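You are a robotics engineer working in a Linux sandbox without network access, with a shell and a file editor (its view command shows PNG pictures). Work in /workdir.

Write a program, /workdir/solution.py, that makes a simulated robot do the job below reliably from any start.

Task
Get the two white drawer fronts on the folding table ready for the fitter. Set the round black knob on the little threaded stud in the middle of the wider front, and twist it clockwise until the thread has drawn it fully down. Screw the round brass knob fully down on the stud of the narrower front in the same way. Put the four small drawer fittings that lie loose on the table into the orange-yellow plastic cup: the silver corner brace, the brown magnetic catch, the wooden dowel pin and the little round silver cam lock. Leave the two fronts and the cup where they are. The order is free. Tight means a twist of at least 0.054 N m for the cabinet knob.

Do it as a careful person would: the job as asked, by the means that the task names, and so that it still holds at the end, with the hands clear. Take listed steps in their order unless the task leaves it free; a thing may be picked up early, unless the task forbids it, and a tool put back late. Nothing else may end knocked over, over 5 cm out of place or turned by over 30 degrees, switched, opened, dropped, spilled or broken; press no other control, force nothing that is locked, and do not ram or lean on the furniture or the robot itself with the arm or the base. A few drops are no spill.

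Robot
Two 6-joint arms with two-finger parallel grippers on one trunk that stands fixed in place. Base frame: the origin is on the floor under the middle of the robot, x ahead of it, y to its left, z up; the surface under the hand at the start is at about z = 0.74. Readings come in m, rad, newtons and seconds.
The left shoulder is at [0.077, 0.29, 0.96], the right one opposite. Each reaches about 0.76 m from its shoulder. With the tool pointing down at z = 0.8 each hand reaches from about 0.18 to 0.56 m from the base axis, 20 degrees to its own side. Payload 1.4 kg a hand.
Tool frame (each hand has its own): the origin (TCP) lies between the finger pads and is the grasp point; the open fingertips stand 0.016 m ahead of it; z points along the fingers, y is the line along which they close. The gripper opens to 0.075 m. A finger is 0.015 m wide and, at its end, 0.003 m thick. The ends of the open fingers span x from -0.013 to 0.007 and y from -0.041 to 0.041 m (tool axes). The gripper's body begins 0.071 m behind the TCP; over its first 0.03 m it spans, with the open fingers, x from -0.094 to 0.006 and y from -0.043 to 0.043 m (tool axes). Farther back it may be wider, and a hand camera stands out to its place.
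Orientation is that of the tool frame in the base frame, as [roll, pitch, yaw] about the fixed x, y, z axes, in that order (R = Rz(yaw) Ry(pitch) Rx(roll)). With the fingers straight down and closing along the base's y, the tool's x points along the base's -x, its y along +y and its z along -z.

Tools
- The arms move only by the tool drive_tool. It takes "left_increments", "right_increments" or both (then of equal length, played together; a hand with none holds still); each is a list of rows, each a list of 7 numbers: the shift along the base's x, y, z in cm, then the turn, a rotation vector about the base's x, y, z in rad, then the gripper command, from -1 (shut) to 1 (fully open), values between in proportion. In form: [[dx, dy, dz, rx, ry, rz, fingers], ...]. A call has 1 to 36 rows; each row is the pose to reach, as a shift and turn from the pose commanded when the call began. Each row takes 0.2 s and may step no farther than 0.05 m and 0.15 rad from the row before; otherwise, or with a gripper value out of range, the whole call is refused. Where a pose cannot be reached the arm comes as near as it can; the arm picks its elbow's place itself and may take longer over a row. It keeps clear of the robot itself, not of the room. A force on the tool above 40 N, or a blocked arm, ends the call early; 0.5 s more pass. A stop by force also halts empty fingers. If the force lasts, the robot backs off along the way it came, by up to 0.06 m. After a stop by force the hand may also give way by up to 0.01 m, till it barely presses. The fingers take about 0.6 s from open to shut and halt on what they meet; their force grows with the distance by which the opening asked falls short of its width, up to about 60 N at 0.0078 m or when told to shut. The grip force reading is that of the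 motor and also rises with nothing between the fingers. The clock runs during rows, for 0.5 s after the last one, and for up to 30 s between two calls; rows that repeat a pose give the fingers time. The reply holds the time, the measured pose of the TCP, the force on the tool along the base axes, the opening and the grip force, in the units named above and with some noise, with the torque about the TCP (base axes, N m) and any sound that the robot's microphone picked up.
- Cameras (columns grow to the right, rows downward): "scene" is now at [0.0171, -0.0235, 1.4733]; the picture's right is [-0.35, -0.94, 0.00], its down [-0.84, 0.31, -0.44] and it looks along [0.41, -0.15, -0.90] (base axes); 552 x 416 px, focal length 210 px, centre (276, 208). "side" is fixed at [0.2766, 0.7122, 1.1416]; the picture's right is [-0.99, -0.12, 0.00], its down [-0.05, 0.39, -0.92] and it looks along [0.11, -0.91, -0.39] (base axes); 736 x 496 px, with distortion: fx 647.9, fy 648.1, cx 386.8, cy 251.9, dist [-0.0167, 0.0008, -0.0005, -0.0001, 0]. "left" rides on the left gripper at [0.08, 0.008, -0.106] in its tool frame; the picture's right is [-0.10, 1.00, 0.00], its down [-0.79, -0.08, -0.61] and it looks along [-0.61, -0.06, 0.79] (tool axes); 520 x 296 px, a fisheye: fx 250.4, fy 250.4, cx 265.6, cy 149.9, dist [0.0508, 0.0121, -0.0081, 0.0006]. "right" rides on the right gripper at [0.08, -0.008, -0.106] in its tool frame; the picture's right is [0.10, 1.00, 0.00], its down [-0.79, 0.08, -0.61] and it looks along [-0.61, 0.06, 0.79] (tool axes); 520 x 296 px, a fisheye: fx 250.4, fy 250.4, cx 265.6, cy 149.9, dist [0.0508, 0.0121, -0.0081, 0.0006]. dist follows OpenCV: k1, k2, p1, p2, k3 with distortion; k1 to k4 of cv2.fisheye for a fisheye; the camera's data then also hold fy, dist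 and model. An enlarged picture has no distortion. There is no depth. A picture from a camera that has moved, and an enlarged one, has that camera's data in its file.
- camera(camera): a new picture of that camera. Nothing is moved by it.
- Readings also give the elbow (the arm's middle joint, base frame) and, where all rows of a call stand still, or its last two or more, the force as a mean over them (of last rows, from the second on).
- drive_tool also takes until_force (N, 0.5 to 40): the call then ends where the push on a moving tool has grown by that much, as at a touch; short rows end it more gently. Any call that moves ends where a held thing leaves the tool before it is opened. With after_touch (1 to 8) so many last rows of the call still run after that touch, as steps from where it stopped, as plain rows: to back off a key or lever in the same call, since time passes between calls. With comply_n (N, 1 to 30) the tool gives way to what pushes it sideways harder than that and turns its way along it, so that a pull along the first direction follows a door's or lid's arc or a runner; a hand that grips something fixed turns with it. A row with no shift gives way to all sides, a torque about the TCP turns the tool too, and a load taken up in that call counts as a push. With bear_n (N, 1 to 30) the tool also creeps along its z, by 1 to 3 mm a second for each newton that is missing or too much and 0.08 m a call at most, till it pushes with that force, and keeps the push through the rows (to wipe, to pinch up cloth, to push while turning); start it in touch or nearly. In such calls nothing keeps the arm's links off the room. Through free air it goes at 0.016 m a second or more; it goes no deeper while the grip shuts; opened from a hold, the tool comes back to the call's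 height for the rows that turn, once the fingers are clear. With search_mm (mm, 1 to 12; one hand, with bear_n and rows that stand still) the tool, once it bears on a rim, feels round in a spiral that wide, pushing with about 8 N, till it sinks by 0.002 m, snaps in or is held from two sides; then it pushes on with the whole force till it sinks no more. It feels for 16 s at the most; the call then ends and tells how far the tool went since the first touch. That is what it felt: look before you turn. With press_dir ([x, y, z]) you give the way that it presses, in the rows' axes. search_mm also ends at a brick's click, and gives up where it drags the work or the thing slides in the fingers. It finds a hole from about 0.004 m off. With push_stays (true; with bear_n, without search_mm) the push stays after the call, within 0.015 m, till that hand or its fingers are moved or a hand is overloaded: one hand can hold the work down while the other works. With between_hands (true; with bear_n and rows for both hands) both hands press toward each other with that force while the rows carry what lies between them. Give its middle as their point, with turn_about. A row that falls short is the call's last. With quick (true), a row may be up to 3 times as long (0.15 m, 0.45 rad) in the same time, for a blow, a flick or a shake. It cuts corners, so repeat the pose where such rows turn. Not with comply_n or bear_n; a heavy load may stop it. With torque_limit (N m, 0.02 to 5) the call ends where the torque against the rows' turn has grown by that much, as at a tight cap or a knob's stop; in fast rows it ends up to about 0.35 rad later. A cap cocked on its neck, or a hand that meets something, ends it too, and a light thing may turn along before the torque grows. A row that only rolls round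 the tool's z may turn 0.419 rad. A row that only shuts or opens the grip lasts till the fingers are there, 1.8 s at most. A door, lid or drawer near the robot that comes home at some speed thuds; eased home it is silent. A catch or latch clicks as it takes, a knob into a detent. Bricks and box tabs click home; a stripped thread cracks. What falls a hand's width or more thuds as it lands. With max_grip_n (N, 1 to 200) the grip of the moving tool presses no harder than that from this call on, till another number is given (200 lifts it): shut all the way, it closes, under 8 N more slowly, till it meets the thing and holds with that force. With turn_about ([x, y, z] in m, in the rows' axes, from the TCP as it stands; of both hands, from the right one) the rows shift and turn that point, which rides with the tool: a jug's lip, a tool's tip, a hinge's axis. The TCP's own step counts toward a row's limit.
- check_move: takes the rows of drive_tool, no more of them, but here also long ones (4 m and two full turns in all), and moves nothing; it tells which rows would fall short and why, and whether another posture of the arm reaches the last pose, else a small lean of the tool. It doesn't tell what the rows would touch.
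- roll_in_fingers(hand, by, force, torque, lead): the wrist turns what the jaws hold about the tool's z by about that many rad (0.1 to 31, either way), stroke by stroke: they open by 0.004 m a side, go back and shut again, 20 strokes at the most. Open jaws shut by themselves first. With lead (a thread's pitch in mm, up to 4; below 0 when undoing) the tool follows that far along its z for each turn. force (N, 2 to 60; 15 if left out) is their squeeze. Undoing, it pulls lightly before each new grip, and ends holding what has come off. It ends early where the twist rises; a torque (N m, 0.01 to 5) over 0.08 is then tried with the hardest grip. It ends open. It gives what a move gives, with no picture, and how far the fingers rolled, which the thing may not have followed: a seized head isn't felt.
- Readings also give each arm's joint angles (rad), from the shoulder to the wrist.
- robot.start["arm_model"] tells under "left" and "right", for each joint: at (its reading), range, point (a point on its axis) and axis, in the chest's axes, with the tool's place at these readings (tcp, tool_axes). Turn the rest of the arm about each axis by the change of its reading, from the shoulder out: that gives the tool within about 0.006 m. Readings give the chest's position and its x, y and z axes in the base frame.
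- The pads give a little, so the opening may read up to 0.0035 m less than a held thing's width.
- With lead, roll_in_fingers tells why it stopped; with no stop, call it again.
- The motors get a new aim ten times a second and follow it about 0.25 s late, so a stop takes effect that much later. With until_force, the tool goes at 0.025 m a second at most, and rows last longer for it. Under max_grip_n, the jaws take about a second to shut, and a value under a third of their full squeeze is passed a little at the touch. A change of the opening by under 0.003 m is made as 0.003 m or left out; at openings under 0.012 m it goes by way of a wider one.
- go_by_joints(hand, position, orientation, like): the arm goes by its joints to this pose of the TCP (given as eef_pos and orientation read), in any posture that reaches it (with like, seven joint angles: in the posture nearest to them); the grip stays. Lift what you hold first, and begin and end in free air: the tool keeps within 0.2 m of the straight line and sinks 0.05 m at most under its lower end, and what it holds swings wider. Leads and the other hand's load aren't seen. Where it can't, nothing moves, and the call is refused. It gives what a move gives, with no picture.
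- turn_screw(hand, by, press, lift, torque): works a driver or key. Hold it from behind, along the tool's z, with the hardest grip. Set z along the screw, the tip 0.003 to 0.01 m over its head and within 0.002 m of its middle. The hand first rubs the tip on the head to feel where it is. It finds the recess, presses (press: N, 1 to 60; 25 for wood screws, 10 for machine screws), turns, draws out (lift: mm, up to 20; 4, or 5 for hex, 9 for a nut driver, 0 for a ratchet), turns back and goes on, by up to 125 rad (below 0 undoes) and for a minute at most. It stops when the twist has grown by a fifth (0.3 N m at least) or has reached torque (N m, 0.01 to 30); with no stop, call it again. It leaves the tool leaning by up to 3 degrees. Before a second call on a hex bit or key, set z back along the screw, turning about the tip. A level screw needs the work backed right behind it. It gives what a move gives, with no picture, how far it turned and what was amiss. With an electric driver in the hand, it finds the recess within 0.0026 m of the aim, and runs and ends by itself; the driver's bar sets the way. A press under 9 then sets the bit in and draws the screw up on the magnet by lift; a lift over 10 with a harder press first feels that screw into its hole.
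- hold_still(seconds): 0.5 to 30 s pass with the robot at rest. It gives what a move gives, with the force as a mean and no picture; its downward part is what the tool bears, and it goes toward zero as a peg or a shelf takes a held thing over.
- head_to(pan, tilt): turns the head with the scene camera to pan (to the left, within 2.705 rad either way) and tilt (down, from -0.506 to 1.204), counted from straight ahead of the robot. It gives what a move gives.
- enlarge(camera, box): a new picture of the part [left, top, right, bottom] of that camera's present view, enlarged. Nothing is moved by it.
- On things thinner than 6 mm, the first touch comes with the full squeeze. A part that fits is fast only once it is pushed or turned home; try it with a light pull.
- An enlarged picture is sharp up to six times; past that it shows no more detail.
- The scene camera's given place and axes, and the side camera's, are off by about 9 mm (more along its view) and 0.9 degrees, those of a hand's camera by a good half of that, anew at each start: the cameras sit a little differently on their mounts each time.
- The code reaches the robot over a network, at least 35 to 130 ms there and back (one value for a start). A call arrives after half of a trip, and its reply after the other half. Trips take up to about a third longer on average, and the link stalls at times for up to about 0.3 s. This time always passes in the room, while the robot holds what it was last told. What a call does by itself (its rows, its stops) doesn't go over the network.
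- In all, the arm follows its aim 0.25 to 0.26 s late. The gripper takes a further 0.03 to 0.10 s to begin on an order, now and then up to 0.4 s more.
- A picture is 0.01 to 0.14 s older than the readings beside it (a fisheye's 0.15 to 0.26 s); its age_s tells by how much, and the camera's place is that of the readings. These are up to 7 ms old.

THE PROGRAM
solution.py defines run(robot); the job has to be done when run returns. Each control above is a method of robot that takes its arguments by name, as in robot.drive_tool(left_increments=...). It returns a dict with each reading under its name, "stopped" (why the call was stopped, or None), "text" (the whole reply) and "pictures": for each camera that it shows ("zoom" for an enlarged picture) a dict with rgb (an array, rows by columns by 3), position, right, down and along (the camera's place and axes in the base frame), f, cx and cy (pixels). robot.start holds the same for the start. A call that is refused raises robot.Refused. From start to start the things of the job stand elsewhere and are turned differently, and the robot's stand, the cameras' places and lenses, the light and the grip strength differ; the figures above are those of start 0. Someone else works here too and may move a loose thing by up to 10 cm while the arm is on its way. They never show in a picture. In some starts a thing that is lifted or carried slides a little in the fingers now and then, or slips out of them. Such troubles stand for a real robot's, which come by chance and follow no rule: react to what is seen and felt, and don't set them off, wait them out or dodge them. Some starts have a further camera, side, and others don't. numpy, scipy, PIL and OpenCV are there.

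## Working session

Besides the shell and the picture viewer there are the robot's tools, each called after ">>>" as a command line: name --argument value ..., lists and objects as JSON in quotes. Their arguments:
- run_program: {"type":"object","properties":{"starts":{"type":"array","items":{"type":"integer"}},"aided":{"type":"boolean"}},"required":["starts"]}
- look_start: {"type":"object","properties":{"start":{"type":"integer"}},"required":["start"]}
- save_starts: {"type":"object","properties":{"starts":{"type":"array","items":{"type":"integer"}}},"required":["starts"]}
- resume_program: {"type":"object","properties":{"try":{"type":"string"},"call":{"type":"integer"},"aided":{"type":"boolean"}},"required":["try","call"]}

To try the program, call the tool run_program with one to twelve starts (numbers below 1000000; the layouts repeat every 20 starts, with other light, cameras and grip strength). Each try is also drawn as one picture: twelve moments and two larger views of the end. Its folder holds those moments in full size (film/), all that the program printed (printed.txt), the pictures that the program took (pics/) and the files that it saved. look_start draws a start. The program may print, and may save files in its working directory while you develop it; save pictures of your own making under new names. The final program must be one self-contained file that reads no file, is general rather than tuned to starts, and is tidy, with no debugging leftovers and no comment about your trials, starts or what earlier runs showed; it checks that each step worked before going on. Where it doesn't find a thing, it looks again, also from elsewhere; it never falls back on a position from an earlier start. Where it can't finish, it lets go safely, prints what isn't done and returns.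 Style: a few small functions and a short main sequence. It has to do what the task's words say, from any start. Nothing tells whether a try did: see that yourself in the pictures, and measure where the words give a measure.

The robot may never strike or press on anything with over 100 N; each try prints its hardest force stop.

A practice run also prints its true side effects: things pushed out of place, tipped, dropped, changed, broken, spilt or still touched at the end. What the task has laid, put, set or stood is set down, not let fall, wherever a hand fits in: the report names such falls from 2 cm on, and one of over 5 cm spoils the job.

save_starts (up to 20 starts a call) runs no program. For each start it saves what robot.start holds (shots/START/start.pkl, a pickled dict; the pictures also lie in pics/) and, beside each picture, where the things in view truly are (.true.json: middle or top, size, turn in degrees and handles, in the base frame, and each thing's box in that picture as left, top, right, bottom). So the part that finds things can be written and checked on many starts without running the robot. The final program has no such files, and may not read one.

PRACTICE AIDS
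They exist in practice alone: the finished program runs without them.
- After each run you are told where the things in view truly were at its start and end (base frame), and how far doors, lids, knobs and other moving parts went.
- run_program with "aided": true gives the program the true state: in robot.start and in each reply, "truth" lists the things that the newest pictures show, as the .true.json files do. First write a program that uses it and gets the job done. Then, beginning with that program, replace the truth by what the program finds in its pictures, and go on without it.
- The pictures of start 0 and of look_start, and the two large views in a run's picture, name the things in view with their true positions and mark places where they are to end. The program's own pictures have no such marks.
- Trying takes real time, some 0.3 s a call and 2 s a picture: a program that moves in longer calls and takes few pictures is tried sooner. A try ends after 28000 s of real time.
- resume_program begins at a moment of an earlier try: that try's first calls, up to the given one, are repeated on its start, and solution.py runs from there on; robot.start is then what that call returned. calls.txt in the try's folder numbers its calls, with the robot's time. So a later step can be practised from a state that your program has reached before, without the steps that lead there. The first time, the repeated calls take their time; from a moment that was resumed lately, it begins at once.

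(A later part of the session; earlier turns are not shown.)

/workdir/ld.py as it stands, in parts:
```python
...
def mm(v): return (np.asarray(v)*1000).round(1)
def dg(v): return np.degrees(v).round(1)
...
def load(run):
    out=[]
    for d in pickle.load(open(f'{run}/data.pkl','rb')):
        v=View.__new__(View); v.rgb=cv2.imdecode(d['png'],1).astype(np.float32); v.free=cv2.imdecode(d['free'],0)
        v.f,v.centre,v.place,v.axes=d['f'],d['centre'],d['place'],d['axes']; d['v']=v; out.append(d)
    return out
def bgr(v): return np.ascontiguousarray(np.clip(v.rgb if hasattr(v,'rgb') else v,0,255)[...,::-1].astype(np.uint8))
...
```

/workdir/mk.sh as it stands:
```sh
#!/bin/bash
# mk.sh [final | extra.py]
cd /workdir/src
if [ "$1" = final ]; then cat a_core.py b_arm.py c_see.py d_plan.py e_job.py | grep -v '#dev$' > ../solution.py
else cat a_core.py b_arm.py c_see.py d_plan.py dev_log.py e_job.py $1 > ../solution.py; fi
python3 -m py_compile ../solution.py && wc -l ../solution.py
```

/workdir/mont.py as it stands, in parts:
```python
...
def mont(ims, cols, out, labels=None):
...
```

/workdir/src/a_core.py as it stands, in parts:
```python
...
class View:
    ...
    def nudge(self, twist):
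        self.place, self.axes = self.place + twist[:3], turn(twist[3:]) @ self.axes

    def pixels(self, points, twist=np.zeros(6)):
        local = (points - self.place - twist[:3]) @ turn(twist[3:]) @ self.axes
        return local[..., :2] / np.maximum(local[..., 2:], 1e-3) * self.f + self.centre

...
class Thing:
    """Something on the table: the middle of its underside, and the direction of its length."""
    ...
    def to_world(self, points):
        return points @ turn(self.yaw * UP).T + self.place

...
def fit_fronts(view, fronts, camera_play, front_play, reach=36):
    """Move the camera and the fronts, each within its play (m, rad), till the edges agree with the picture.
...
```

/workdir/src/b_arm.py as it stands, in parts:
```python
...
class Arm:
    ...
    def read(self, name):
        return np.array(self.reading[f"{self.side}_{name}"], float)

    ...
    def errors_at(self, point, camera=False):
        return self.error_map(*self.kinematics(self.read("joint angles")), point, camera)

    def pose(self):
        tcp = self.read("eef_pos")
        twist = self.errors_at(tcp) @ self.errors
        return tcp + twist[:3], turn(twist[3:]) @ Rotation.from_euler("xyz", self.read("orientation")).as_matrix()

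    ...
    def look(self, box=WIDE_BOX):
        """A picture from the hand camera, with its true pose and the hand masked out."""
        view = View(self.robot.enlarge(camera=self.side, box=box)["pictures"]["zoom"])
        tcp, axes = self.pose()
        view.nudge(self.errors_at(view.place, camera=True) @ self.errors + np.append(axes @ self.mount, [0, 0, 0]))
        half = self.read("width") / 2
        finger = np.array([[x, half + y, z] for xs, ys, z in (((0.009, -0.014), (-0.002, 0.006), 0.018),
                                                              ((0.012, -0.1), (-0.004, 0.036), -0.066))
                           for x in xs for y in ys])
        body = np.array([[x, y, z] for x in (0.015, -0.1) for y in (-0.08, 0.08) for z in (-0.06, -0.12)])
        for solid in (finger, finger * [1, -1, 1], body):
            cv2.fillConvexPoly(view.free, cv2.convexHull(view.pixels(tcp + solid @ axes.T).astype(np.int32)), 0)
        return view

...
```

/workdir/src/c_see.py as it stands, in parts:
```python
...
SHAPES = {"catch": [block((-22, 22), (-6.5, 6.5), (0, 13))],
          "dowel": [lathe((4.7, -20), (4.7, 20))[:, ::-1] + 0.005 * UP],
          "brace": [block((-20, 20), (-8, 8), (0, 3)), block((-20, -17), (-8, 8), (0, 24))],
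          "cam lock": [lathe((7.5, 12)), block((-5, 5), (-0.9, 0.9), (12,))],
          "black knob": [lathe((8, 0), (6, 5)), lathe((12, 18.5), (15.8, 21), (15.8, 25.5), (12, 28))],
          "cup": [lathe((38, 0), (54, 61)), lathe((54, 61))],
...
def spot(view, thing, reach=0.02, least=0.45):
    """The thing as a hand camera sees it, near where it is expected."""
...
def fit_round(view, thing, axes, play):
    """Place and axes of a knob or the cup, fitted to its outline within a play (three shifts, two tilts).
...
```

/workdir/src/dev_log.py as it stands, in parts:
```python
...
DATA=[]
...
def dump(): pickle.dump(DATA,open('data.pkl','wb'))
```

```bash
cd /workdir; cat src/dev_log.py src/e_job.py
```

```text
import pickle, time
np.set_printoptions(suppress=True,linewidth=200,precision=4)
_F=open('dev.txt','w')
def log(*a): print(*a,file=_F,flush=True)
def mm(v): return (np.asarray(v)*1000).round(1)
def dg(v): return np.degrees(v).round(1)
class Spy:
    def __init__(s,r):
        s.r=r; s.start=r.start; s.Refused=r.Refused; s.truth={}; s.n=0; s.note(r.start)
    def note(s,o):
        s.seen=o.get('truth') or []
        for t in s.seen: s.truth[t['name']]=t
    def __getattr__(s,k):
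        def f(**kw):
            o=getattr(s.r,k)(**kw); s.n+=1; s.note(o)
            if o.get('stopped'): log('   #',s.n,k,'STOP',o['stopped'])
            extra={a:b for a,b in o.items() if not a.startswith(('left','right','chest','head')) and a not in('stopped','text','time','truth','pictures','taken') and k!='enlarge'}
            if extra: log('   #',s.n,k,extra)
            return o
        return f
def tell(robot,near,tag=''):
    log(tag,'#',robot.n,[(t['name'][:6],t['centre'],t['yaw'],t['tilt'],t['foot_top_z'][0]) for t in robot.seen if norm(np.array(t['centre'][:2])-near[:2])<0.04])
def state(arm,tag):
    p,R=arm.pose(); log(tag,'#',arm.robot.n,'t',arm.reading['time'],'tcp',mm(p),'z',dg(R[:2,2]),'j6',arm.read('joint angles')[6],'F',arm.read('force'),'T',arm.read('wrist_torque'),'w',arm.read('width'),arm.read('gripper_force'))
TRUE={'deep drawer front':'wide front','small drawer front':'narrow front','parts cup':'cup','magnetic catch':'catch','corner brace':'brace','dowel pin':'dowel','cam lock':'cam lock'}
def true_things(robot):
    off=np.array(robot.truth['deep drawer front']['centre'])-[0.41,-0.16,0.749]
    P={'wide front':(.41,-.16),'narrow front':(.4,.14),'cup':(.56,-.01),'catch':(.54,-.13),'brace':(.54,-.2),'dowel':(.53,.11),'cam lock':(.53,.18),'black knob':(.27,-.1),'brass knob':(.27,.08)}
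    return {n:Thing(n,at_height(np.array(p)+off[:2],TABLE),np.pi/2*('front' in n)) for n,p in P.items()}
DATA=[]
def keep(tag,v,robot,**more):
    DATA.append(dict(tag=tag,png=cv2.imencode('.png',v.rgb.astype(np.uint8))[1],free=cv2.imencode('.png',v.free)[1],f=v.f,centre=v.centre,place=v.place,axes=v.axes,truth=robot.seen,**more))
def dump(): pickle.dump(DATA,open('data.pkl','wb'))
# ---------------------------------------------------------------- the steps

def calibrate(arm, things):
    """Learn the camera's mount and the arm's errors over the nearer front."""
    front = min((things[name] for name in FRONT_OF.values()), key=lambda f: norm(f.place - arm.foot))
    middle = at_height(front.place, FACE)
    short = middle + 0.14 * at_height(arm.foot - middle, 0)
    arm.grip(FULL_OPENING)
    arm.travel(short + 0.16 * UP, arm.facing(middle, 0, 0.25))
    doubt = arm.doubt
    arm.learn_errors(front)
    across = front.yaw + np.pi / 2 + np.pi * np.round((arm.bearing(middle) - front.yaw) / np.pi - 0.5)
    axes = turn(across * UP) @ DOWN
    arm.move(middle - axes @ [-0.04, 0, 0.055], axes)
    arm.learn_mount()
    log('mount', arm.side, mm(arm.mount))  #dev
    arm.doubt = doubt
    for height, swing, lean in ((0.11, 0.8, 0), (0.11, -0.8, 0), (0.16, 0, 0.45), (0.1, 0, 0)):
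        arm.travel(short + height * UP, arm.facing(middle, swing, lean))
        arm.learn_errors(front, reach=24)
    arm.calibrated = True


def touch_down(arm, tcp, axes, deepest):
    """Sink to a pose and on till the hand is held up. Gives how far above the pose that is, or None."""
    for depth in np.arange(0.001, deepest, 0.003):
        arm.move(tcp - depth * UP, axes, stride=0.002)
        height = arm.pose()[0][2] - tcp[2]
        state(arm, f'  down {mm(depth)} {mm(height)}')  #dev
        if height > 0.0017 - depth:
            return height
    return None


def check_held(arm, thing):
    if not -0.005 < arm.read("width") - thing.size[1] < 0.005:
        raise Trouble(f"the {thing.name} is not in the fingers")


def pick_fitting(arm, part, things):
    """Take a fitting off the table. Gives its corners in the tool frame."""
    arm.grip(part.size[1] + GRASP_ROOM)
    for height, go in ((HOVER, arm.travel), (0.03, arm.move)):
        _, tcp, axes = plan_grasp([arm], part, things)
        go(tcp + height * UP, axes)
        view = arm.look(LOOK_BOX)
        keep(part.name, view, arm.robot)  #dev
        part = spot(view, part)
    _, tcp, axes = plan_grasp([arm], part, things)
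    arm.settle(tcp + 0.016 * UP, axes, within=0.0015)
    height = touch_down(arm, tcp, axes, 0.014)
    if height is None or height > 0.011:
        raise Trouble("the fingertips did not meet the table")
    sight = part.place + part.size * UP / 2 - view.place
    shift = sight * height / sight[2]
    log('  touch', mm(height), 'lean', dg(np.arccos(-axes[2, 2])), 'off', mm(tcp + shift - arm.pose()[0]))  #dev
    if norm(tcp + shift - arm.pose()[0]) > 0.003:
        arm.move(tcp + shift + 0.008 * UP, axes)
        touch_down(arm, tcp + shift, axes, 0.008)
    arm.grip(0, max_grip_n=25)
    state(arm, '  gripped')  #dev
    check_held(arm, part)
    corners = part.to_world(np.array(list(product((-0.5, 0.5), (-0.5, 0.5), (0, 1)))) * part.size)
    return (corners - tcp) @ axes


def put_in_cup(arms, name, things):
    part, cup, fronts = things[name], things["cup"], [things[front] for front in FRONT_OF.values()]
    arm = ready(arms, plan_grasp(arms, part, things)[0], things)
    held = pick_fitting(arm, part, things)
    arm.rise()
    check_held(arm, part)
    tcp, axes = plan_release(arm, held, cup, fronts)
    arm.travel(at_height(tcp + 0.06 * unit(arm.foot - tcp), CRUISE + 0.01), axes)
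    view = arm.look()
    keep('cup', view, arm.robot)  #dev
    place, _ = fit_round(view, spot(view, cup, 0.03, 0.35), np.eye(3), (0.01, 0.01, 0.006, 0.01, 0.01))
    tcp, axes = plan_release(arm, held, Thing("cup", place), fronts)
    log('  release lean', dg(np.arccos(-axes[2, 2])), 'low', mm((tcp + held @ axes.T)[:, 2].min() - place[2]), 'cup', mm(place))  #dev
    if arm.move(tcp + CUP_ENTRY * UP, axes) or arm.move(tcp + 0.045 * UP, axes):
        raise Trouble(arm.reading["stopped"])
    check_held(arm, part)
    arm.move(tcp, axes, stride=0.005, until_force=5)
    state(arm, f'  in cup {mm(arm.pose()[0] - tcp)}')  #dev
    arm.look(); tell(arm.robot, place, '  ')  #dev
    if arm.pose()[0][2] > tcp[2] + 0.02:
        raise Trouble("the hand does not get into the cup")
    arm.grip(part.size[1] + 0.012)
    arm.move(tcp + CUP_ENTRY * UP, axes)
    arm.rise()


def pick_knob(arm, knob):
    """Take a standing knob by its head, on the tool's axis."""
    axes = arm.facing(knob.place)
    arm.grip(0.06)
    arm.travel(at_height(knob.place, CRUISE - 0.02), axes)
    knob = spot(arm.look(LOOK_BOX), knob)
    arm.move(knob.place + 0.06 * UP, axes)
    for height in (0.045, KNOB_GRIP):
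        arm.settle(knob.place + height * UP, axes)
        view = arm.look(NEAR_BOX)
        keep(knob.name, view, arm.robot)  #dev
        knob.place = fit_round(view, spot(view, knob, 0.006), np.eye(3), (0.005, 0.005, 0.003, 0.008, 0.008))[0]
    if norm(knob.place + KNOB_GRIP * UP - arm.pose()[0]) > 0.001:
        arm.settle(knob.place + KNOB_GRIP * UP, axes)
    arm.grip(0, max_grip_n=25)
    check_held(arm, knob)
    arm.move(at_height(knob.place, FACE + 0.075), axes)
    check_held(arm, knob)


def knob_in_hand(arm, view, name):
    """The foot and the axes of the held knob, in the tool frame."""
    tcp, axes = arm.pose()
    knob = Thing(name, tcp + axes @ [0, 0, KNOB_GRIP])
    knob.place = spot(view, knob, 0.005, 0.3).place
    foot, upright = fit_round(view, knob, axes @ DOWN, (0.004, 0.002, 0.004, 0.015, 0.1))
    return (foot - tcp) @ axes, axes.T @ upright


def twist(arm, stud, angle, sink=0.0, step=0.07, **options):
    """Turn the hand about the stud, clockwise if the angle is above 0. Gives how far it has turned."""
    tcp, axes = arm.pose()
    shares = np.linspace(0, 1, int(abs(angle) / step) + 2)[1:]
    turns = [turn(-share * angle * UP) for share in shares]
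    before = arm.read("joint angles")
    arm.follow(arm.path_through([(stud + t @ (tcp - stud) - share * sink * UP, t @ axes)
                                 for share, t in zip(shares, turns)]), **options)
    return np.arctan2(*(axes.T @ arm.pose()[1])[[1, 0], 0])


def set_on_stud(arm, name, front, swings):
    """Stand the held knob on the stud and turn it till the thread holds. Gives the stud's place."""
    stud = at_height(front.place, FACE)
    axes = arm.facing(stud, swings[0] - 0.1)
    arm.travel(stud + 0.075 * UP, axes)
    stud = at_height(arm.learn_errors(front, (0.02, 0.1)).place, FACE)
    arm.settle(stud + 0.062 * UP, axes)
    view = arm.look(NEAR_BOX)
    keep('stud', view, arm.robot, pose=arm.pose())  #dev
    tell(arm.robot, stud, f'  stud {mm(stud)}')  #dev
    stud = spot(view, Thing("stud", stud), 0.003, 0.3).place
    foot, upright = knob_in_hand(arm, view, name)
    log('  in hand', mm(foot), dg(upright[:2, 2]), 'tcp', mm(arm.pose()[0]))  #dev
    axes = turn(np.cross(axes @ upright[:, 2], UP)) @ axes
    tcp = stud + STUD_HEIGHT * UP - axes @ foot
    arm.settle(tcp + 0.005 * UP, axes, within=0.0004)
    arm.look(NEAR_BOX); tell(arm.robot, stud, '  over')  #dev
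    height = touch_down(arm, tcp, axes, 0.008)
    arm.look(NEAR_BOX); tell(arm.robot, stud, '  on')  #dev
    if height is None:
        raise Trouble("the knob missed the stud")
    arm.move(arm.pose()[0] - 0.004 * UP)
    arm.look(NEAR_BOX); tell(arm.robot, stud, '  pressed'); state(arm, '  pressed')  #dev
    angle = min(swings[0] - 0.1 - swings[1], 3.0)
    twist(arm, stud, angle, angle * LEAD)
    arm.look(NEAR_BOX); tell(arm.robot, stud, '  turned'); state(arm, '  turned')  #dev
    arm.move(arm.pose()[0] + 0.006 * UP)
    state(arm, '  eased')  #dev
    arm.move(arm.pose()[0] + 0.005 * UP)
    arm.look(NEAR_BOX); tell(arm.robot, stud, '  pulled'); state(arm, '  pulled')  #dev
    arm.move(arm.pose()[0] - 0.005 * UP)
    return stud


def run_down(arm, name, front, stud, swings):
    """Turn the knob stroke by stroke till it is seated and tight."""
    arm.grip(0.052)
    for _ in range(20):
        tcp, axes = arm.pose()
        swing = np.arctan2(*(arm.facing(stud).T @ axes)[[1, 0], 0]) * -1
        twist(arm, at_height(tcp, FACE), swing - swings[0], step=0.12)
        axes = arm.facing(stud, swings[0])
        arm.settle(stud + (KNOB_GRIP + 0.003) * UP, axes, within=0.001)
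        front = arm.learn_errors(front, (0.01, 0.1), 16)
        view = arm.look(NEAR_BOX)
        keep('onstud', view, arm.robot, pose=arm.pose())  #dev
        foot, _ = fit_round(view, spot(view, Thing(name, stud + 0.003 * UP), 0.006), np.eye(3),
                            (0.005, 0.005, 0.004, 0.005, 0.005))
        gap = foot[2] - front.place[2] - front.size[2]
        tell(arm.robot, stud, f'  gap {mm(gap)} foot {mm(foot)} front {mm(front.place)} {dg(front.yaw)}')  #dev
        stud = at_height(foot, FACE)
        arm.settle(foot + KNOB_GRIP * UP, axes, within=0.0007)
        arm.grip(0, max_grip_n=25)
        state(arm, '  regrip')  #dev
        for i in range(int((swings[0] - swings[1]) / 0.4)):
            turned = twist(arm, stud, 0.4, 0.4 * LEAD, step=0.05, torque_limit=0.08)
            state(arm, f'    tw {turned:.2f}')  #dev
            if arm.reading["stopped"]:
                break
        stopped = arm.reading["stopped"]
        arm.grip(0.052)
        if stopped:
            arm.look(NEAR_BOX); tell(arm.robot, stud, '  stopped')  #dev
            if gap < 0.0035:
                return
    raise Trouble("the knob does not get tight")


def screw_on(arms, name, things):
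    knob, front = things[name], things[FRONT_OF[name]]
    stud = at_height(front.place, FACE)
    arm = ready(arms, min(arms, key=lambda a: max(norm(knob.place - a.foot), norm(stud - a.foot))), things)
    swings = swing_range(arm, stud)
    log('  swings', swings)  #dev
    pick_knob(arm, knob)
    stud = set_on_stud(arm, name, front, swings)
    run_down(arm, name, front, stud, swings)
    arm.rise()


def ready(arms, arm, things):
    """Get the other arm out of the way, and this one calibrated."""
    for other in arms:
        if other is not arm:
            other.park()
    if not arm.calibrated:
        calibrate(arm, things)
    return arm


def run(robot):
    robot = Spy(robot); t0 = time.time()  #dev
    arms = [Arm(robot, "left"), Arm(robot, "right")]
    to_do = ["dowel", "cam lock", "catch", "brace", "black knob", "brass knob"]
    for attempt in range(3):
        for arm in arms:
            arm.park()
        things = survey(robot, to_do)
        try:
            for name in [name for name in to_do if name in things]:
                log('==', name, robot.n, round(time.time() - t0))  #dev
                (put_in_cup if name in FITTINGS else screw_on)(arms, name, things)
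                to_do.remove(name)
                del things[name]
        except Trouble as trouble:
            print(name, trouble)
            log('TROUBLE', name, trouble, robot.n)  #dev
            for arm in arms:
                arm.grip(0.05)
        finally:  #dev
            dump()  #dev
        if not to_do:
            break
    for arm in arms:
        arm.park()
    print("left to do:", to_do)
```

```bash
cd /workdir; cat ld.py t_det.py mont.py; ls runs runs/006_start1; cat t_dim2.py | head -60; nproc; free -g
```

```text
import pickle,glob,os
from mont import mont
for f in ('a_core','b_arm','c_see','d_plan'):
    if os.path.exists(f'/workdir/src/{f}.py'): exec(compile(open(f'/workdir/src/{f}.py').read(),f,'exec'))
def log(*a): pass
def keep(*a,**k): pass
def mm(v): return (np.asarray(v)*1000).round(1)
def dg(v): return np.degrees(v).round(1)
np.set_printoptions(suppress=True,precision=3,linewidth=200)
def load(run):
    out=[]
    for d in pickle.load(open(f'{run}/data.pkl','rb')):
        v=View.__new__(View); v.rgb=cv2.imdecode(d['png'],1).astype(np.float32); v.free=cv2.imdecode(d['free'],0)
        v.f,v.centre,v.place,v.axes=d['f'],d['centre'],d['place'],d['axes']; d['v']=v; out.append(d)
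    return out
def bgr(v): return np.ascontiguousarray(np.clip(v.rgb if hasattr(v,'rgb') else v,0,255)[...,::-1].astype(np.uint8))
def crop(v,P,r,size=130):
    u=v.pixels(P); k=r*v.f/norm(P-v.place); return cv2.resize(cv2.getRectSubPix(bgr(v),(int(2*k),int(2*k)),tuple(map(float,u))),(size,size),interpolation=cv2.INTER_CUBIC)
from ld import *
import time,sys
R={}
for run in sorted(glob.glob('runs/006*')):
    D=load(run); W={n:Thing(n,*p) for n,p in D[0]['W'].items()}
    tw,_,_=fit_fronts(D[0]['v'],[W['wide front'],W['narrow front']],(0.02,0.03),(1e-4,1e-4),24)
    vs=[d['v'] for d in D[1:5]]
    for v in vs: v.nudge(tw)
    mid=(W['wide front'].place+W['narrow front'].place)/2
    for n in ('cam lock','brace','catch','dowel','black knob','brass knob','cup'):
        t=time.time(); s=''
        for tag,c in [('S',candidates(vs,n,grid(mid+[0.05,0,0],0.09,(7,10)),0.05))]+[('H',candidates([d['v']],n,grid(W[n].place,0.03,(3,3)),0.02)) for d in D if d['tag']==n]:
            tr=[x for x in c if norm(x[1].place-W[n].place)<0.017]; fa=[x for x in c if norm(x[1].place-W[n].place)>=0.017]
            s+=f" {tag} "+(f"{tr[0][0]:.2f} ({','.join(str(int(x)) for x in ((tr[0][1].place-W[n].place)*1000).round()[:2])},{np.degrees(tr[0][1].yaw):.0f})" if tr else 'none')+(f" f{fa[0][0]:.2f}@{fa[0][1].place[0]-W['cup'].place[0]+.56:.2f},{fa[0][1].place[1]-W['cup'].place[1]-.01:.2f}" if fa else '')
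        R.setdefault(n,[]).append(s+f' {time.time()-t:.0f}s')
for n in R: print(n); print('\n'.join(R[n]))
import sys, cv2, numpy as np, os
def mont(ims, cols, out, labels=None):
    h=max(i.shape[0] for i in ims); w=max(i.shape[1] for i in ims)
    rows=(len(ims)+cols-1)//cols
    M=np.zeros((rows*h,cols*w,3),np.uint8)
    for k,i in enumerate(ims):
        if i.ndim==2: i=cv2.cvtColor(i,cv2.COLOR_GRAY2BGR)
        y,x=k//cols*h,k%cols*w
        M[y:y+i.shape[0],x:x+i.shape[1]]=i
        if labels: cv2.putText(M,str(labels[k]),(x+3,y+13),0,0.45,(0,255,255),1)
    cv2.imwrite(out,M)
if __name__=='__main__':
    cols=int(sys.argv[1]); sc=float(sys.argv[2]); fs=sys.argv[3:]
    mont([cv2.resize(cv2.imread(f),None,fx=sc,fy=sc,interpolation=cv2.INTER_AREA) for f in fs],cols,'/tmp/m.png',[os.path.basename(f)[:-4] for f in fs])
runs:
002_start0
003_start0
003_start2
003_start7
004_start0
005_start0
006_start1
006_start11
006_start16
006_start3
006_start4
006_start9

runs/006_start1:
calls.txt
data.pkl
dev.txt
film
film.png
pics
printed.txt
solution.py
from ld import *
for run in sorted(glob.glob('runs/006*')):
    D=load(run); W={n:Thing(n,*p) for n,p in D[0]['W'].items()}; F=[W['wide front'],W['narrow front']]
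    P,T=rim(F); N=np.cross(T,UP); s=run[-7:]
    tw,_,_=fit_fronts(D[0]['v'],F,(0.02,0.03),(1e-4,1e-4),24)
    for d in D[:5]: d['v'].nudge(tw)
    for vs in [[D[0]['v']],[d['v'] for d in D[1:5]]]+[[d['v']] for d in D if d['tag']=='calib'][::2]:
        E=[white_edges(v,P,T,4,np.zeros(6)) for v in vs]
        facing=((vs[0].place-P)*N).sum(1)>0
        def res(x): return np.r_[np.concatenate([((v.pixels(P+N*np.where(facing,x[6],x[7])[:,None],x[:6])-e)*n).sum(1)[ok] for v,(e,n,ok) in zip(vs,E)]),x/.03]
        f=least_squares(res,np.zeros(8),x_scale=.01,loss='cauchy',f_scale=.5)
        s+=f' | {f.x[6]*1000:.1f} {f.x[7]*1000:.1f} dz{f.x[2]*1000:.0f} r{np.median(abs(f.fun)):.2f}'
    print(s)
2
               total        used        free      shared  buff/cache   available
Mem:               3           0           3           0           0           3
Swap:              0           0           0
```

```bash
cd /workdir; cat > t_cup.py <<'E'
from ld import *
ims=[]
for run in sorted(glob.glob('runs/006*')):
    D=load(run); W={n:Thing(n,*p) for n,p in D[0]['W'].items()}
    print(run,[d['tag'] for d in D])
    for d in D:
        if d['tag']=='cup':
            v=d['v']; im=bgr(v)
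            for p in SHAPES['cup']:
                u=v.pixels(W['cup'].to_world(p))
                for x in u: cv2.circle(im,tuple(int(round(a)) for a in x),1,(255,0,0),-1)
            ims.append(im)
mont(ims[:6],3,'/tmp/m.png')
E
python3 t_cup.py; python3 - <<'E'
import json,glob
for f in glob.glob('/workdir/shots/0/pics/*scene*.true.json'):
    d=json.load(open(f))
    for t in (d if isinstance(d,list) else d.get('things',d)): print(t)
E
```

```text
runs/006_start1 ['scene', 'scene', 'scene', 'scene', 'scene', 'tips', 'calib', 'calib', 'calib', 'calib', 'dowel', 'cam lock', 'cup', 'brass knob', 'brass knob', 'side', 'tips', 'calib', 'calib', 'calib', 'calib', 'catch', 'brace', 'cup', 'black knob', 'black knob']
runs/006_start11 ['scene', 'scene', 'scene', 'scene', 'scene', 'tips', 'calib', 'calib', 'calib', 'calib', 'dowel', 'cam lock', 'cup', 'brass knob', 'brass knob', 'side', 'tips', 'calib', 'calib', 'calib', 'calib', 'catch', 'brace', 'cup', 'black knob', 'black knob']
runs/006_start16 ['scene', 'scene', 'scene', 'scene', 'scene', 'tips', 'calib', 'calib', 'calib', 'calib', 'dowel', 'cam lock', 'cup', 'brass knob', 'brass knob', 'side', 'tips', 'calib', 'calib', 'calib', 'calib', 'catch', 'brace', 'cup', 'black knob', 'black knob']
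runs/006_start3 ['scene', 'scene', 'scene', 'scene', 'scene', 'tips', 'calib', 'calib', 'calib', 'calib', 'dowel', 'cam lock', 'cup', 'brass knob', 'brass knob', 'side', 'tips', 'calib', 'calib', 'calib', 'calib', 'catch', 'brace', 'cup', 'black knob', 'black knob']
runs/006_start4 ['scene', 'scene', 'scene', 'scene', 'scene', 'tips', 'calib', 'calib', 'calib', 'calib', 'dowel', 'cam lock', 'cup', 'brass knob', 'brass knob', 'side', 'tips', 'calib', 'calib', 'calib', 'calib', 'catch', 'brace', 'cup', 'black knob', 'black knob']
runs/006_start9 ['scene', 'scene', 'scene', 'scene', 'scene', 'tips', 'calib', 'calib', 'calib', 'calib', 'dowel', 'cam lock', 'cup', 'brass knob', 'brass knob', 'side', 'tips', 'calib', 'calib', 'calib', 'calib', 'catch', 'brace', 'cup', 'black knob', 'black knob']
{'name': 'deep drawer front', 'centre': [0.41, -0.16, 0.749], 'size': [0.28, 0.17, 0.019], 'yaw': 90.0, 'tilt': 0, 'foot_top_z': [0.74, 0.759], 'box': [230, 170, 311, 226]}
{'name': 'small drawer front', 'centre': [0.4, 0.14, 0.749], 'size': [0.28, 0.12, 0.019], 'yaw': 90.0, 'tilt': 0, 'foot_top_z': [0.74, 0.759], 'box': [153, 196, 236, 249]}
{'name': 'corner brace', 'centre': [0.54, -0.2, 0.746], 'size': [0.04, 0.016, 0.012], 'yaw': 0.0, 'tilt': 0, 'foot_top_z': [0.74, 0.752]}
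{'name': 'parts cup', 'centre': [0.56, -0.01, 0.77], 'size': [0.11, 0.107, 0.061], 'yaw': 0.0, 'tilt': 0, 'foot_top_z': [0.74, 0.801], 'box': [206, 157, 235, 185]}
{'name': 'magnetic catch', 'centre': [0.54, -0.13, 0.746], 'size': [0.044, 0.016, 0.013], 'yaw': 0.0, 'tilt': 0, 'foot_top_z': [0.74, 0.753], 'box': [249, 167, 256, 177]}
{'name': 'dowel pin', 'centre': [0.53, 0.11, 0.745], 'size': [0.04, 0.009, 0.01], 'yaw': 0.0, 'tilt': 0, 'foot_top_z': [0.74, 0.75]}
{'name': 'cam lock', 'centre': [0.53, 0.18, 0.746], 'size': [0.015, 0.015, 0.012], 'yaw': 0.0, 'tilt': 0, 'foot_top_z': [0.74, 0.752]}
{'name': 'cabinet knob', 'centre': [0.27, 0.08, 0.754], 'size': [0.032, 0.032, 0.029], 'yaw': 0.0, 'tilt': 0, 'foot_top_z': [0.74, 0.769], 'box': [213, 242, 223, 252]}
{'name': 'cabinet knob', 'centre': [0.27, -0.1, 0.754], 'size': [0.032, 0.032, 0.029], 'yaw': 0.0, 'tilt': 0, 'foot_top_z': [0.74, 0.769], 'box': [263, 226, 272, 235]}
```

View /tmp/m.png

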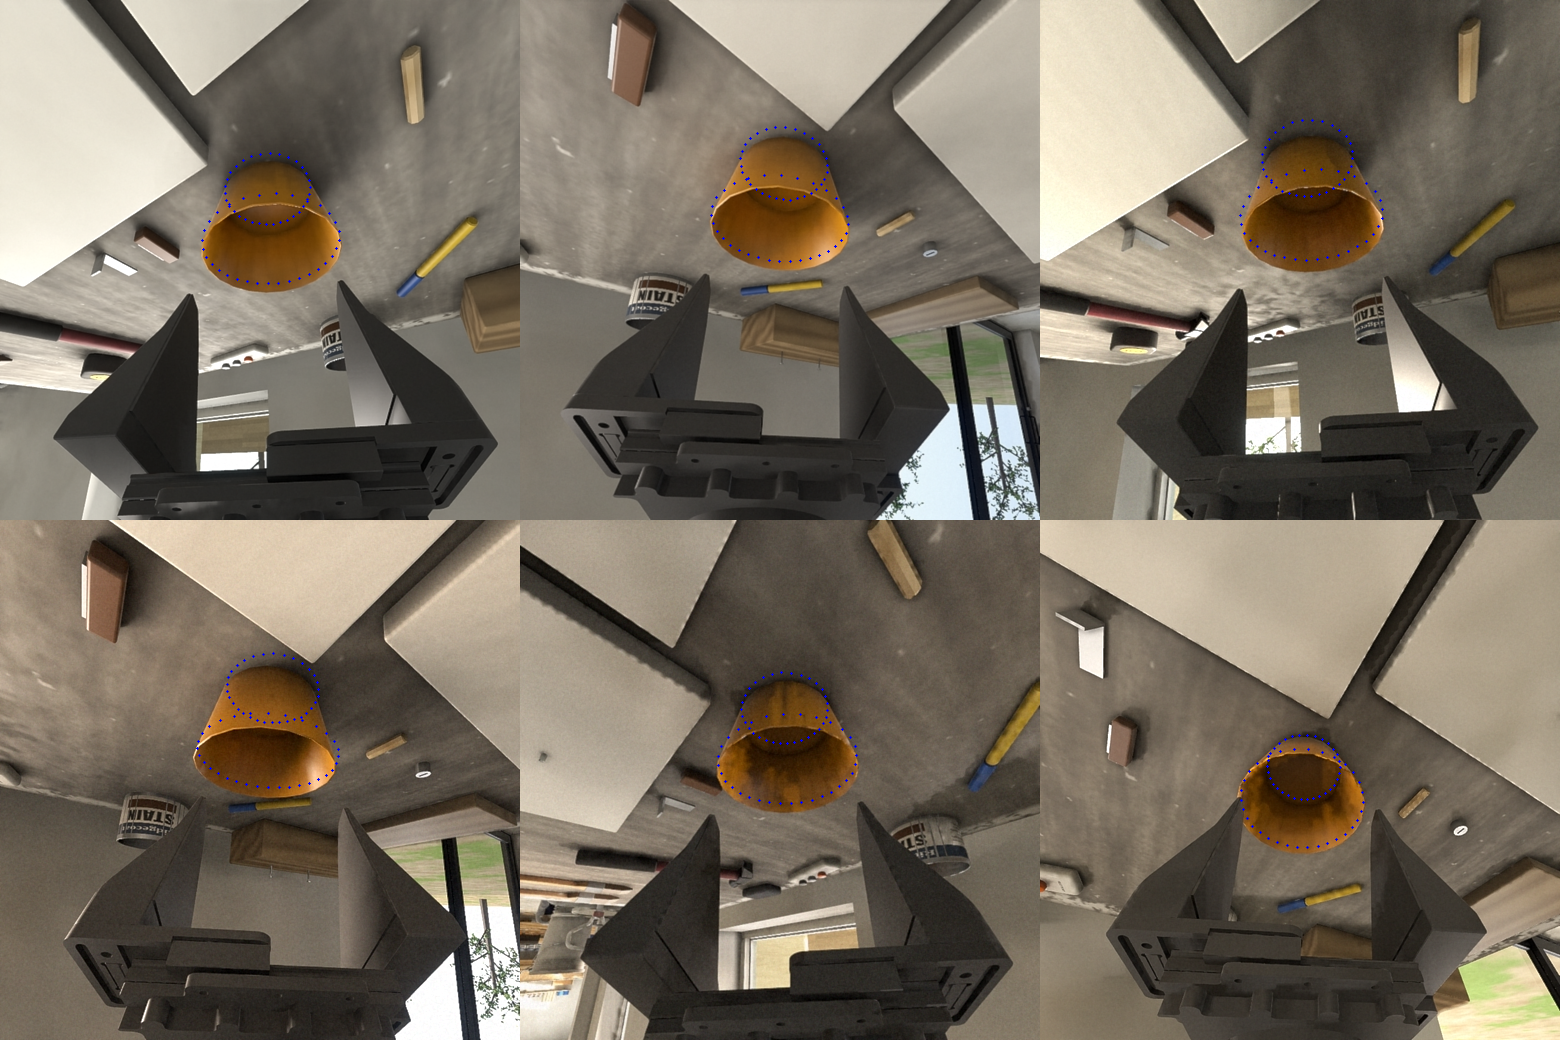

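```bash
cd /workdir; cat src/dev_data.py; cat > t_cup2.py <<'E'
from ld import *
for run in sorted(glob.glob('runs/006*')):
    D=load(run); W={n:Thing(n,*p) for n,p in D[0]['W'].items()}; F=[W['wide front'],W['narrow front']]
    for d in D:
        if d['tag'] in('cup',):
            v=d['v']
            try: tw,C,_=fit_fronts(v,F,(0.02,0.04),(1e-4,1e-4),24)
            except Trouble as e: print(e); continue
            s=f"{run[-7:]} {d['tag']} cam {mm(v.place)} tw {mm(tw[:3])} {dg(v.axes.T@tw[3:])} sd {mm(np.sqrt(np.diag(C))[:3])}"
            for k in (0,1):
                try: p,_=fit_round(v,spot(v,W['cup'],0.03,0.3),np.eye(3),(0.01,0.01,0.006,0.01,0.01)); s+=f' cup {mm(p-W["cup"].place)}'
                except Trouble as e: s+=' X'
                v.nudge(tw)
            print(s)
print(D[8].keys())
E
python3 t_cup2.py
```

```text
def calibrate(arm, front):
    m=at_height(front.place,FACE); near=m+0.12*(arm.foot-m)*[1,1,0]
    arm.travel(near+0.16*UP,arm.facing(m,0,0.25))
    arm.learn_errors(front)
    A=turn((np.round((arm.bearing(m)-front.yaw-np.pi/2)/np.pi)*np.pi+front.yaw+np.pi/2)*UP)@DOWN
    arm.move(m-A@[-0.04,0,0.055],A); arm.learn_mount(); log('mount',arm.side,mm(arm.mount)); keep('tips',arm.look(NEAR_BOX),arm.robot,pose=arm.pose(),mount=arm.mount,side=arm.side)
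    arm.errors[:]=0; arm.doubt=Arm(arm.robot,arm.side).doubt
    for p,sw,lean in ((near+0.11*UP,0.8,0),(near+0.11*UP,-0.8,0),(near+0.16*UP,0,0.45),(near+0.09*UP,0,0)):
        arm.travel(p,arm.facing(m,sw,lean)); p0,R0=arm.pose(); v=arm.learn_errors(front); p1,R1=arm.pose(); log('learn',mm(p1-p0),dg(turn_vector(R1@R0.T)),'miss',mm(p0-p)); keep('calib',v,arm.robot)
def run(robot):
    robot=Spy(robot); W=true_things(robot); t0=time.time()
    arms=[Arm(robot,'left'),Arm(robot,'right')]
    for a in arms: a.park()
    robot.head_to(pan=0,tilt=1.05)
    for box in ([138,104,414,312],[150,125,290,231],[265,125,405,231],[150,205,290,311],[265,205,405,311]):
        keep('scene',View(robot.enlarge(camera='scene',box=box)['pictures']['zoom']),robot,W={n:(t.place,t.yaw) for n,t in W.items()})
    try:
      for arm,fn,names in ((arms[0],'narrow front',('dowel','cam lock','brass knob')),(arms[1],'wide front',('catch','brace','black knob'))):
        calibrate(arm,W[fn])
        for n in names:
            if 'knob' in n: tcp=W[n].place+0.005*UP; A=arm.facing(tcp); arm.grip(0.075)
            else: _,tcp,A=plan_grasp([arm],W[n],[t for k,t in W.items() if k!=n]); log(n,'lean',dg(np.arccos(-A[2,2])))
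            arm.rise(); arm.travel(tcp+HOVER*UP,A); keep(n,arm.look([156,0,376,200]),robot,pose=arm.pose())
            if n in ('cam lock','brace'):
                c=W['cup'].place; p=at_height(c+0.06*unit(arm.foot-c),CRUISE+0.02)
                _,p,A=first_in_reach([(l,arm,p,arm.facing(c,0,l)) for l in np.arange(0,0.9,0.1)],(0,)); arm.rise(); arm.travel(p,A); keep('cup',arm.look(),robot,pose=arm.pose())
        arm.settle(W[n].place+0.04*UP,A); keep(n,arm.look(NEAR_BOX),robot,pose=arm.pose())
        if 'side' in robot.start['pictures'] and arm.side=='left':
            u=View(robot.start['pictures']['side']).pixels(W[n].place+0.015*UP); arm.rise(); keep('side',View(robot.enlarge(camera='side',box=[int(u[0]-61),int(u[1]-41),int(u[0]+61),int(u[1]+41)])['pictures']['zoom']),robot)
        arm.park()
    except Exception:
        import traceback; log(traceback.format_exc()); print('EXC')
    dump(); log('real',time.time()-t0)
_start1 cup cam [454.1 124.1 940. ] tw [ 2.  -0.2 -3.5] [ 1.6 -0.1 -0.2] sd [2.  0.5 2.3] cup [ 1.8 -1.2  7.8] cup [-0.8  1.  -0.9]
_start1 cup cam [449.8 -59.8 935.2] tw [  3.4 -10.6  -2.8] [0.6 1.6 2.1] sd [2.  2.6 1.6] cup [-1.1  0.4  9.5] cup [-3.1 -2.7  2.6]
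start11 cup cam [495.4 117.3 930.6] tw [-3.8 -2.4 -4.3] [1.6 0.7 0.6] sd [2.4 2.3 2.6] cup [ 5.8 -2.5  8.8] cup [-1.2  1.  -0.1]
start11 cup cam [495.4 -61.6 908.7] tw [ 0.6 -9.6 -1.7] [0.9 1.7 2.6] sd [1.7 2.  1.4] cup [ 1.9 -0.7  9. ] cup [-2.5 -2.   1.2]
start16 cup cam [387.9  17.5 937.3] tw [-0.6  1.8 -4.6] [ 0.7 -0.  -0.3] sd [1.2 0.6 2.5] cup [ 1.9 -1.8  7.9] cup [-0.1  0.7  0.8]
start16 cup cam [ 374.3 -173.4  993.1] tw [ 5.9 -4.9 -1.6] [1.  1.4 1. ] sd [3.4 3.3 2. ] cup [13.4  7.5 -1.8] cup [11.5  7.  -6.5]
_start3 cup cam [412.9  90.5 946.8] tw [-0.3 -0.1 -5. ] [ 1.2 -0.1 -0.1] sd [1.3 0.4 2.3] cup [-0.8  1.1 12. ] cup [-3.6  1.8  2.2]
_start3 cup cam [429.9 -94.3 961.7] tw [ 4.  -3.2 -4.7] [0.5 1.1 1. ] sd [2.5 3.2 1.9] cup [-3.  -4.9 11.8] cup [-1.7 -3.1  3.7]
_start4 cup cam [460.5   7.4 902.4] tw [-1.   2.  -6.5] [ 0.9 -0.6 -0.9] sd [1.  0.7 1.7] cup [3.6 0.9 9. ] cup [-1.2  1.  -1.5]
_start4 cup cam [ 450.7 -170.5  949.3] tw [ 0.7  0.2 -3.1] [0.8 0.3 0.1] sd [2.9 2.1 1.4] cup [-2.3  0.5  8. ] cup [-4.5  1.2  2.2]
_start9 cup cam [428.2  78.7 952.4] tw [-0.7  1.5 -3.9] [ 1.3 -0.  -0.1] sd [1.3 0.3 2. ] cup [ 1.4 -2.1 10.2] cup [-0.4 -0.3  0.1]
_start9 cup cam [425.2 -97.7 944.3] tw [ 2.  -6.1 -4.4] [-0.1  1.1  1.6] sd [2.1 2.7 1.7] cup [ 0.2 -1.2  7.1] cup [-0.4 -1.4  2. ]
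dict_keys(['tag', 'png', 'free', 'f', 'centre', 'place', 'axes', 'truth', 'v'])
```

```bash
cd /workdir; python3 - <<'E'
import re
p='src/b_arm.py'; s=open(p).read()
s=s.replace("""        tcp, axes = self.pose()
        view.nudge(self.errors_at(view.place, camera=True)""","""        tcp, axes = self.pose()
        view.meta = dict(side=self.side, q=self.read('joint angles'), errors=self.errors, mount=self.mount, raw=(view.place, view.axes), pose=(tcp, axes), w=self.read('width'), F=self.read('force'), n=self.robot.n)  #dev
        view.nudge(self.errors_at(view.place, camera=True)""")
open(p,'w').write(s)
p='src/dev_log.py'; s=open(p).read()
s=s.replace("truth=robot.seen,**more))","truth=robot.seen,known=dict(robot.truth),meta=getattr(v,'meta',None),**more))")
s=s.replace("def dump(): pickle.dump(DATA,open('data.pkl','wb'))","def dump(robot):\n    pickle.dump(DATA,open('data.pkl','wb')); pickle.dump({k:v for k,v in robot.start.items() if k!='pictures'},open('start.pkl','wb'))")
open(p,'w').write(s)
p='src/e_job.py'; s=open(p).read()
s=s.replace("dump()  #dev","dump(robot)  #dev")
s=s.replace("for attempt in range(3):","for attempt in range(1):")
open(p,'w').write(s)
E
./mk.sh
```

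```text
983 ../solution.py
```

>>> run_program --starts '[0,11,4,16]' --aided true

```text
start 0: the program ran to its end; ended at 102 s after 44 calls; force stops 0; side effects: dowel pin was let fall 3 cm into its place; picture: runs/007_start0/film.png
truly, at the start (base frame, m): deep drawer front middle [0.41, -0.16, 0.749], turned 90.0 degrees; small drawer front middle [0.4, 0.14, 0.749], turned 90.0 degrees; corner brace middle [0.54, -0.2, 0.746], turned 0.0 degrees; parts cup middle [0.56, -0.01, 0.77], turned 0.0 degrees; magnetic catch middle [0.54, -0.13, 0.746], turned 0.0 degrees; dowel pin middle [0.53, 0.11, 0.745], turned 0.0 degrees; cam lock middle [0.53, 0.18, 0.746], turned 0.0 degrees; cabinet knob middle [0.27, 0.08, 0.754], turned 0.0 degrees; cabinet knob middle [0.27, -0.1, 0.754], turned 0.0 degrees
truly, at the end (base frame, m): deep drawer front middle [0.41, -0.16, 0.749], turned 90.0 degrees; small drawer front middle [0.4, 0.14, 0.749], turned 90.0 degrees; corner brace middle [0.54, -0.2, 0.746], turned 0.0 degrees; parts cup middle [0.56, -0.01, 0.77], turned 0.0 degrees; magnetic catch middle [0.54, -0.13, 0.746], turned 0.0 degrees; dowel pin middle [0.564, -0.011, 0.749], turned -32.0 degrees; cam lock middle [0.53, 0.18, 0.746], turned 0.0 degrees; sash brush middle [0.491, -0.7, 0.748], turned 0.0 degrees; cabinet knob middle [0.27, -0.1, 0.754], turned 0.0 degrees; cabinet knob middle [0.27, 0.08, 0.754], turned 0.0 degrees; claw hammer middle [0.62, -0.416, 0.754], turned 12.0 degrees
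truly, parts that move: left nail slides from 0 (shut) to 26 (open) mm: 0 at the start, 0 to 0 on the way, 0 at the end; heat pump remote power button slides from 0 (shut) to 3 (open) mm: -0 at the start, -0 to -0 on the way, -0 at the end
dowel the hand does not get into the cup
left to do: ['dowel', 'cam lock', 'catch', 'brace', 'black knob', 'brass knob']

start 11: the program ran to its end; ended at 59 s after 18 calls; force stops 0; side effects: none; picture: runs/007_start11/film.png
truly, at the start (base frame, m): deep drawer front middle [0.51, -0.11, 0.749], turned 90.0 degrees; small drawer front middle [0.5, 0.19, 0.749], turned 90.0 degrees; corner brace middle [0.64, -0.15, 0.746], turned 0.0 degrees; parts cup middle [0.66, 0.04, 0.77], turned 0.0 degrees; magnetic catch middle [0.64, -0.08, 0.746], turned 0.0 degrees; dowel pin middle [0.63, 0.16, 0.745], turned 0.0 degrees; cam lock middle [0.63, 0.23, 0.746], turned 0.0 degrees; cabinet knob middle [0.37, 0.13, 0.754], turned 0.0 degrees; cabinet knob middle [0.37, -0.05, 0.754], turned 0.0 degrees
truly, at the end (base frame, m): deep drawer front middle [0.51, -0.11, 0.749], turned 90.0 degrees; small drawer front middle [0.526, 0.244, 0.749], turned 90.0 degrees; corner brace middle [0.64, -0.15, 0.746], turned 0.0 degrees; parts cup middle [0.66, 0.04, 0.77], turned 0.0 degrees; magnetic catch middle [0.64, -0.08, 0.746], turned 0.0 degrees; dowel pin middle [0.63, 0.16, 0.745], turned 0.0 degrees; cam lock middle [0.63, 0.23, 0.746], turned 0.0 degrees; cabinet knob middle [0.37, 0.13, 0.754], turned 0.0 degrees
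dowel the front's edges are not where they were
left to do: ['dowel', 'cam lock', 'catch', 'brace', 'black knob', 'brass knob']

start 4: the program ran to its end; ended at 109 s after 46 calls; force stops 0; side effects: dowel pin was let fall 2 cm into its place; picture: runs/007_start4/film.png
truly, at the start (base frame, m): deep drawer front middle [0.46, -0.26, 0.749], turned 90.0 degrees; small drawer front middle [0.45, 0.04, 0.749], turned 90.0 degrees; corner brace middle [0.59, -0.3, 0.746], turned 0.0 degrees; parts cup middle [0.61, -0.11, 0.77], turned 0.0 degrees; magnetic catch middle [0.59, -0.23, 0.746], turned 0.0 degrees; dowel pin middle [0.58, 0.01, 0.745], turned 0.0 degrees; cam lock middle [0.58, 0.08, 0.746], turned 0.0 degrees; cabinet knob middle [0.32, -0.02, 0.754], turned 0.0 degrees; cabinet knob middle [0.32, -0.2, 0.754], turned 0.0 degrees
truly, at the end (base frame, m): deep drawer front middle [0.46, -0.26, 0.749], turned 90.0 degrees; small drawer front middle [0.45, 0.04, 0.749], turned 90.0 degrees; corner brace middle [0.59, -0.3, 0.746], turned 0.0 degrees; parts cup middle [0.61, -0.11, 0.77], turned 0.0 degrees; magnetic catch middle [0.59, -0.23, 0.746], turned 0.0 degrees; dowel pin middle [0.608, -0.109, 0.749], turned 26.0 degrees; cam lock middle [0.58, 0.08, 0.746], turned 0.0 degrees; cabinet knob middle [0.32, -0.2, 0.754], turned 0.0 degrees
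truly, parts that move: heat pump remote power button slides from 0 (shut) to 3 (open) mm: -0 at the start, -0 to -0 on the way, -0 at the end; heat pump remote warmer button slides from 0 (shut) to 3 (open) mm: -0 at the start, -0 to -0 on the way, -0 at the end
dowel the hand does not get into the cup
left to do: ['dowel', 'cam lock', 'catch', 'brace', 'black knob', 'brass knob']

start 16: the program ran to its end; ended at 112 s after 46 calls; force stops 0; side effects: dowel pin was let fall 4 cm into its place; picture: runs/007_start16/film.png
truly, at the start (base frame, m): deep drawer front middle [0.36, -0.26, 0.749], turned 90.0 degrees; small drawer front middle [0.35, 0.04, 0.749], turned 90.0 degrees; corner brace middle [0.49, -0.3, 0.746], turned 0.0 degrees; parts cup middle [0.51, -0.11, 0.77], turned 0.0 degrees; magnetic catch middle [0.49, -0.23, 0.746], turned 0.0 degrees; dowel pin middle [0.48, 0.01, 0.745], turned 0.0 degrees; cam lock middle [0.48, 0.08, 0.746], turned 0.0 degrees; cabinet knob middle [0.22, -0.02, 0.754], turned 0.0 degrees; cabinet knob middle [0.22, -0.2, 0.754], turned 0.0 degrees
truly, at the end (base frame, m): deep drawer front middle [0.36, -0.26, 0.749], turned 90.0 degrees; small drawer front middle [0.35, 0.04, 0.749], turned 90.0 degrees; corner brace middle [0.49, -0.3, 0.746], turned 0.0 degrees; parts cup middle [0.51, -0.11, 0.77], turned 0.0 degrees; magnetic catch middle [0.49, -0.23, 0.746], turned 0.0 degrees; dowel pin middle [0.52, -0.121, 0.749], turned -50.0 degrees; cam lock middle [0.48, 0.08, 0.746], turned 0.0 degrees; cabinet knob middle [0.22, -0.2, 0.754], turned 0.0 degrees; claw hammer middle [0.57, -0.516, 0.754], turned 12.0 degrees; sash brush middle [0.441, -0.8, 0.748], turned 0.0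 degrees
truly, parts that move: heat pump remote power button slides from 0 (shut) to 3 (open) mm: -0 at the start, -0 to -0 on the way, -0 at the end; heat pump remote warmer button slides from 0 (shut) to 3 (open) mm: -0 at the start, -0 to -0 on the way, -0 at the end
dowel the hand does not get into the cup
left to do: ['dowel', 'cam lock', 'catch', 'brace', 'black knob', 'brass knob']
```

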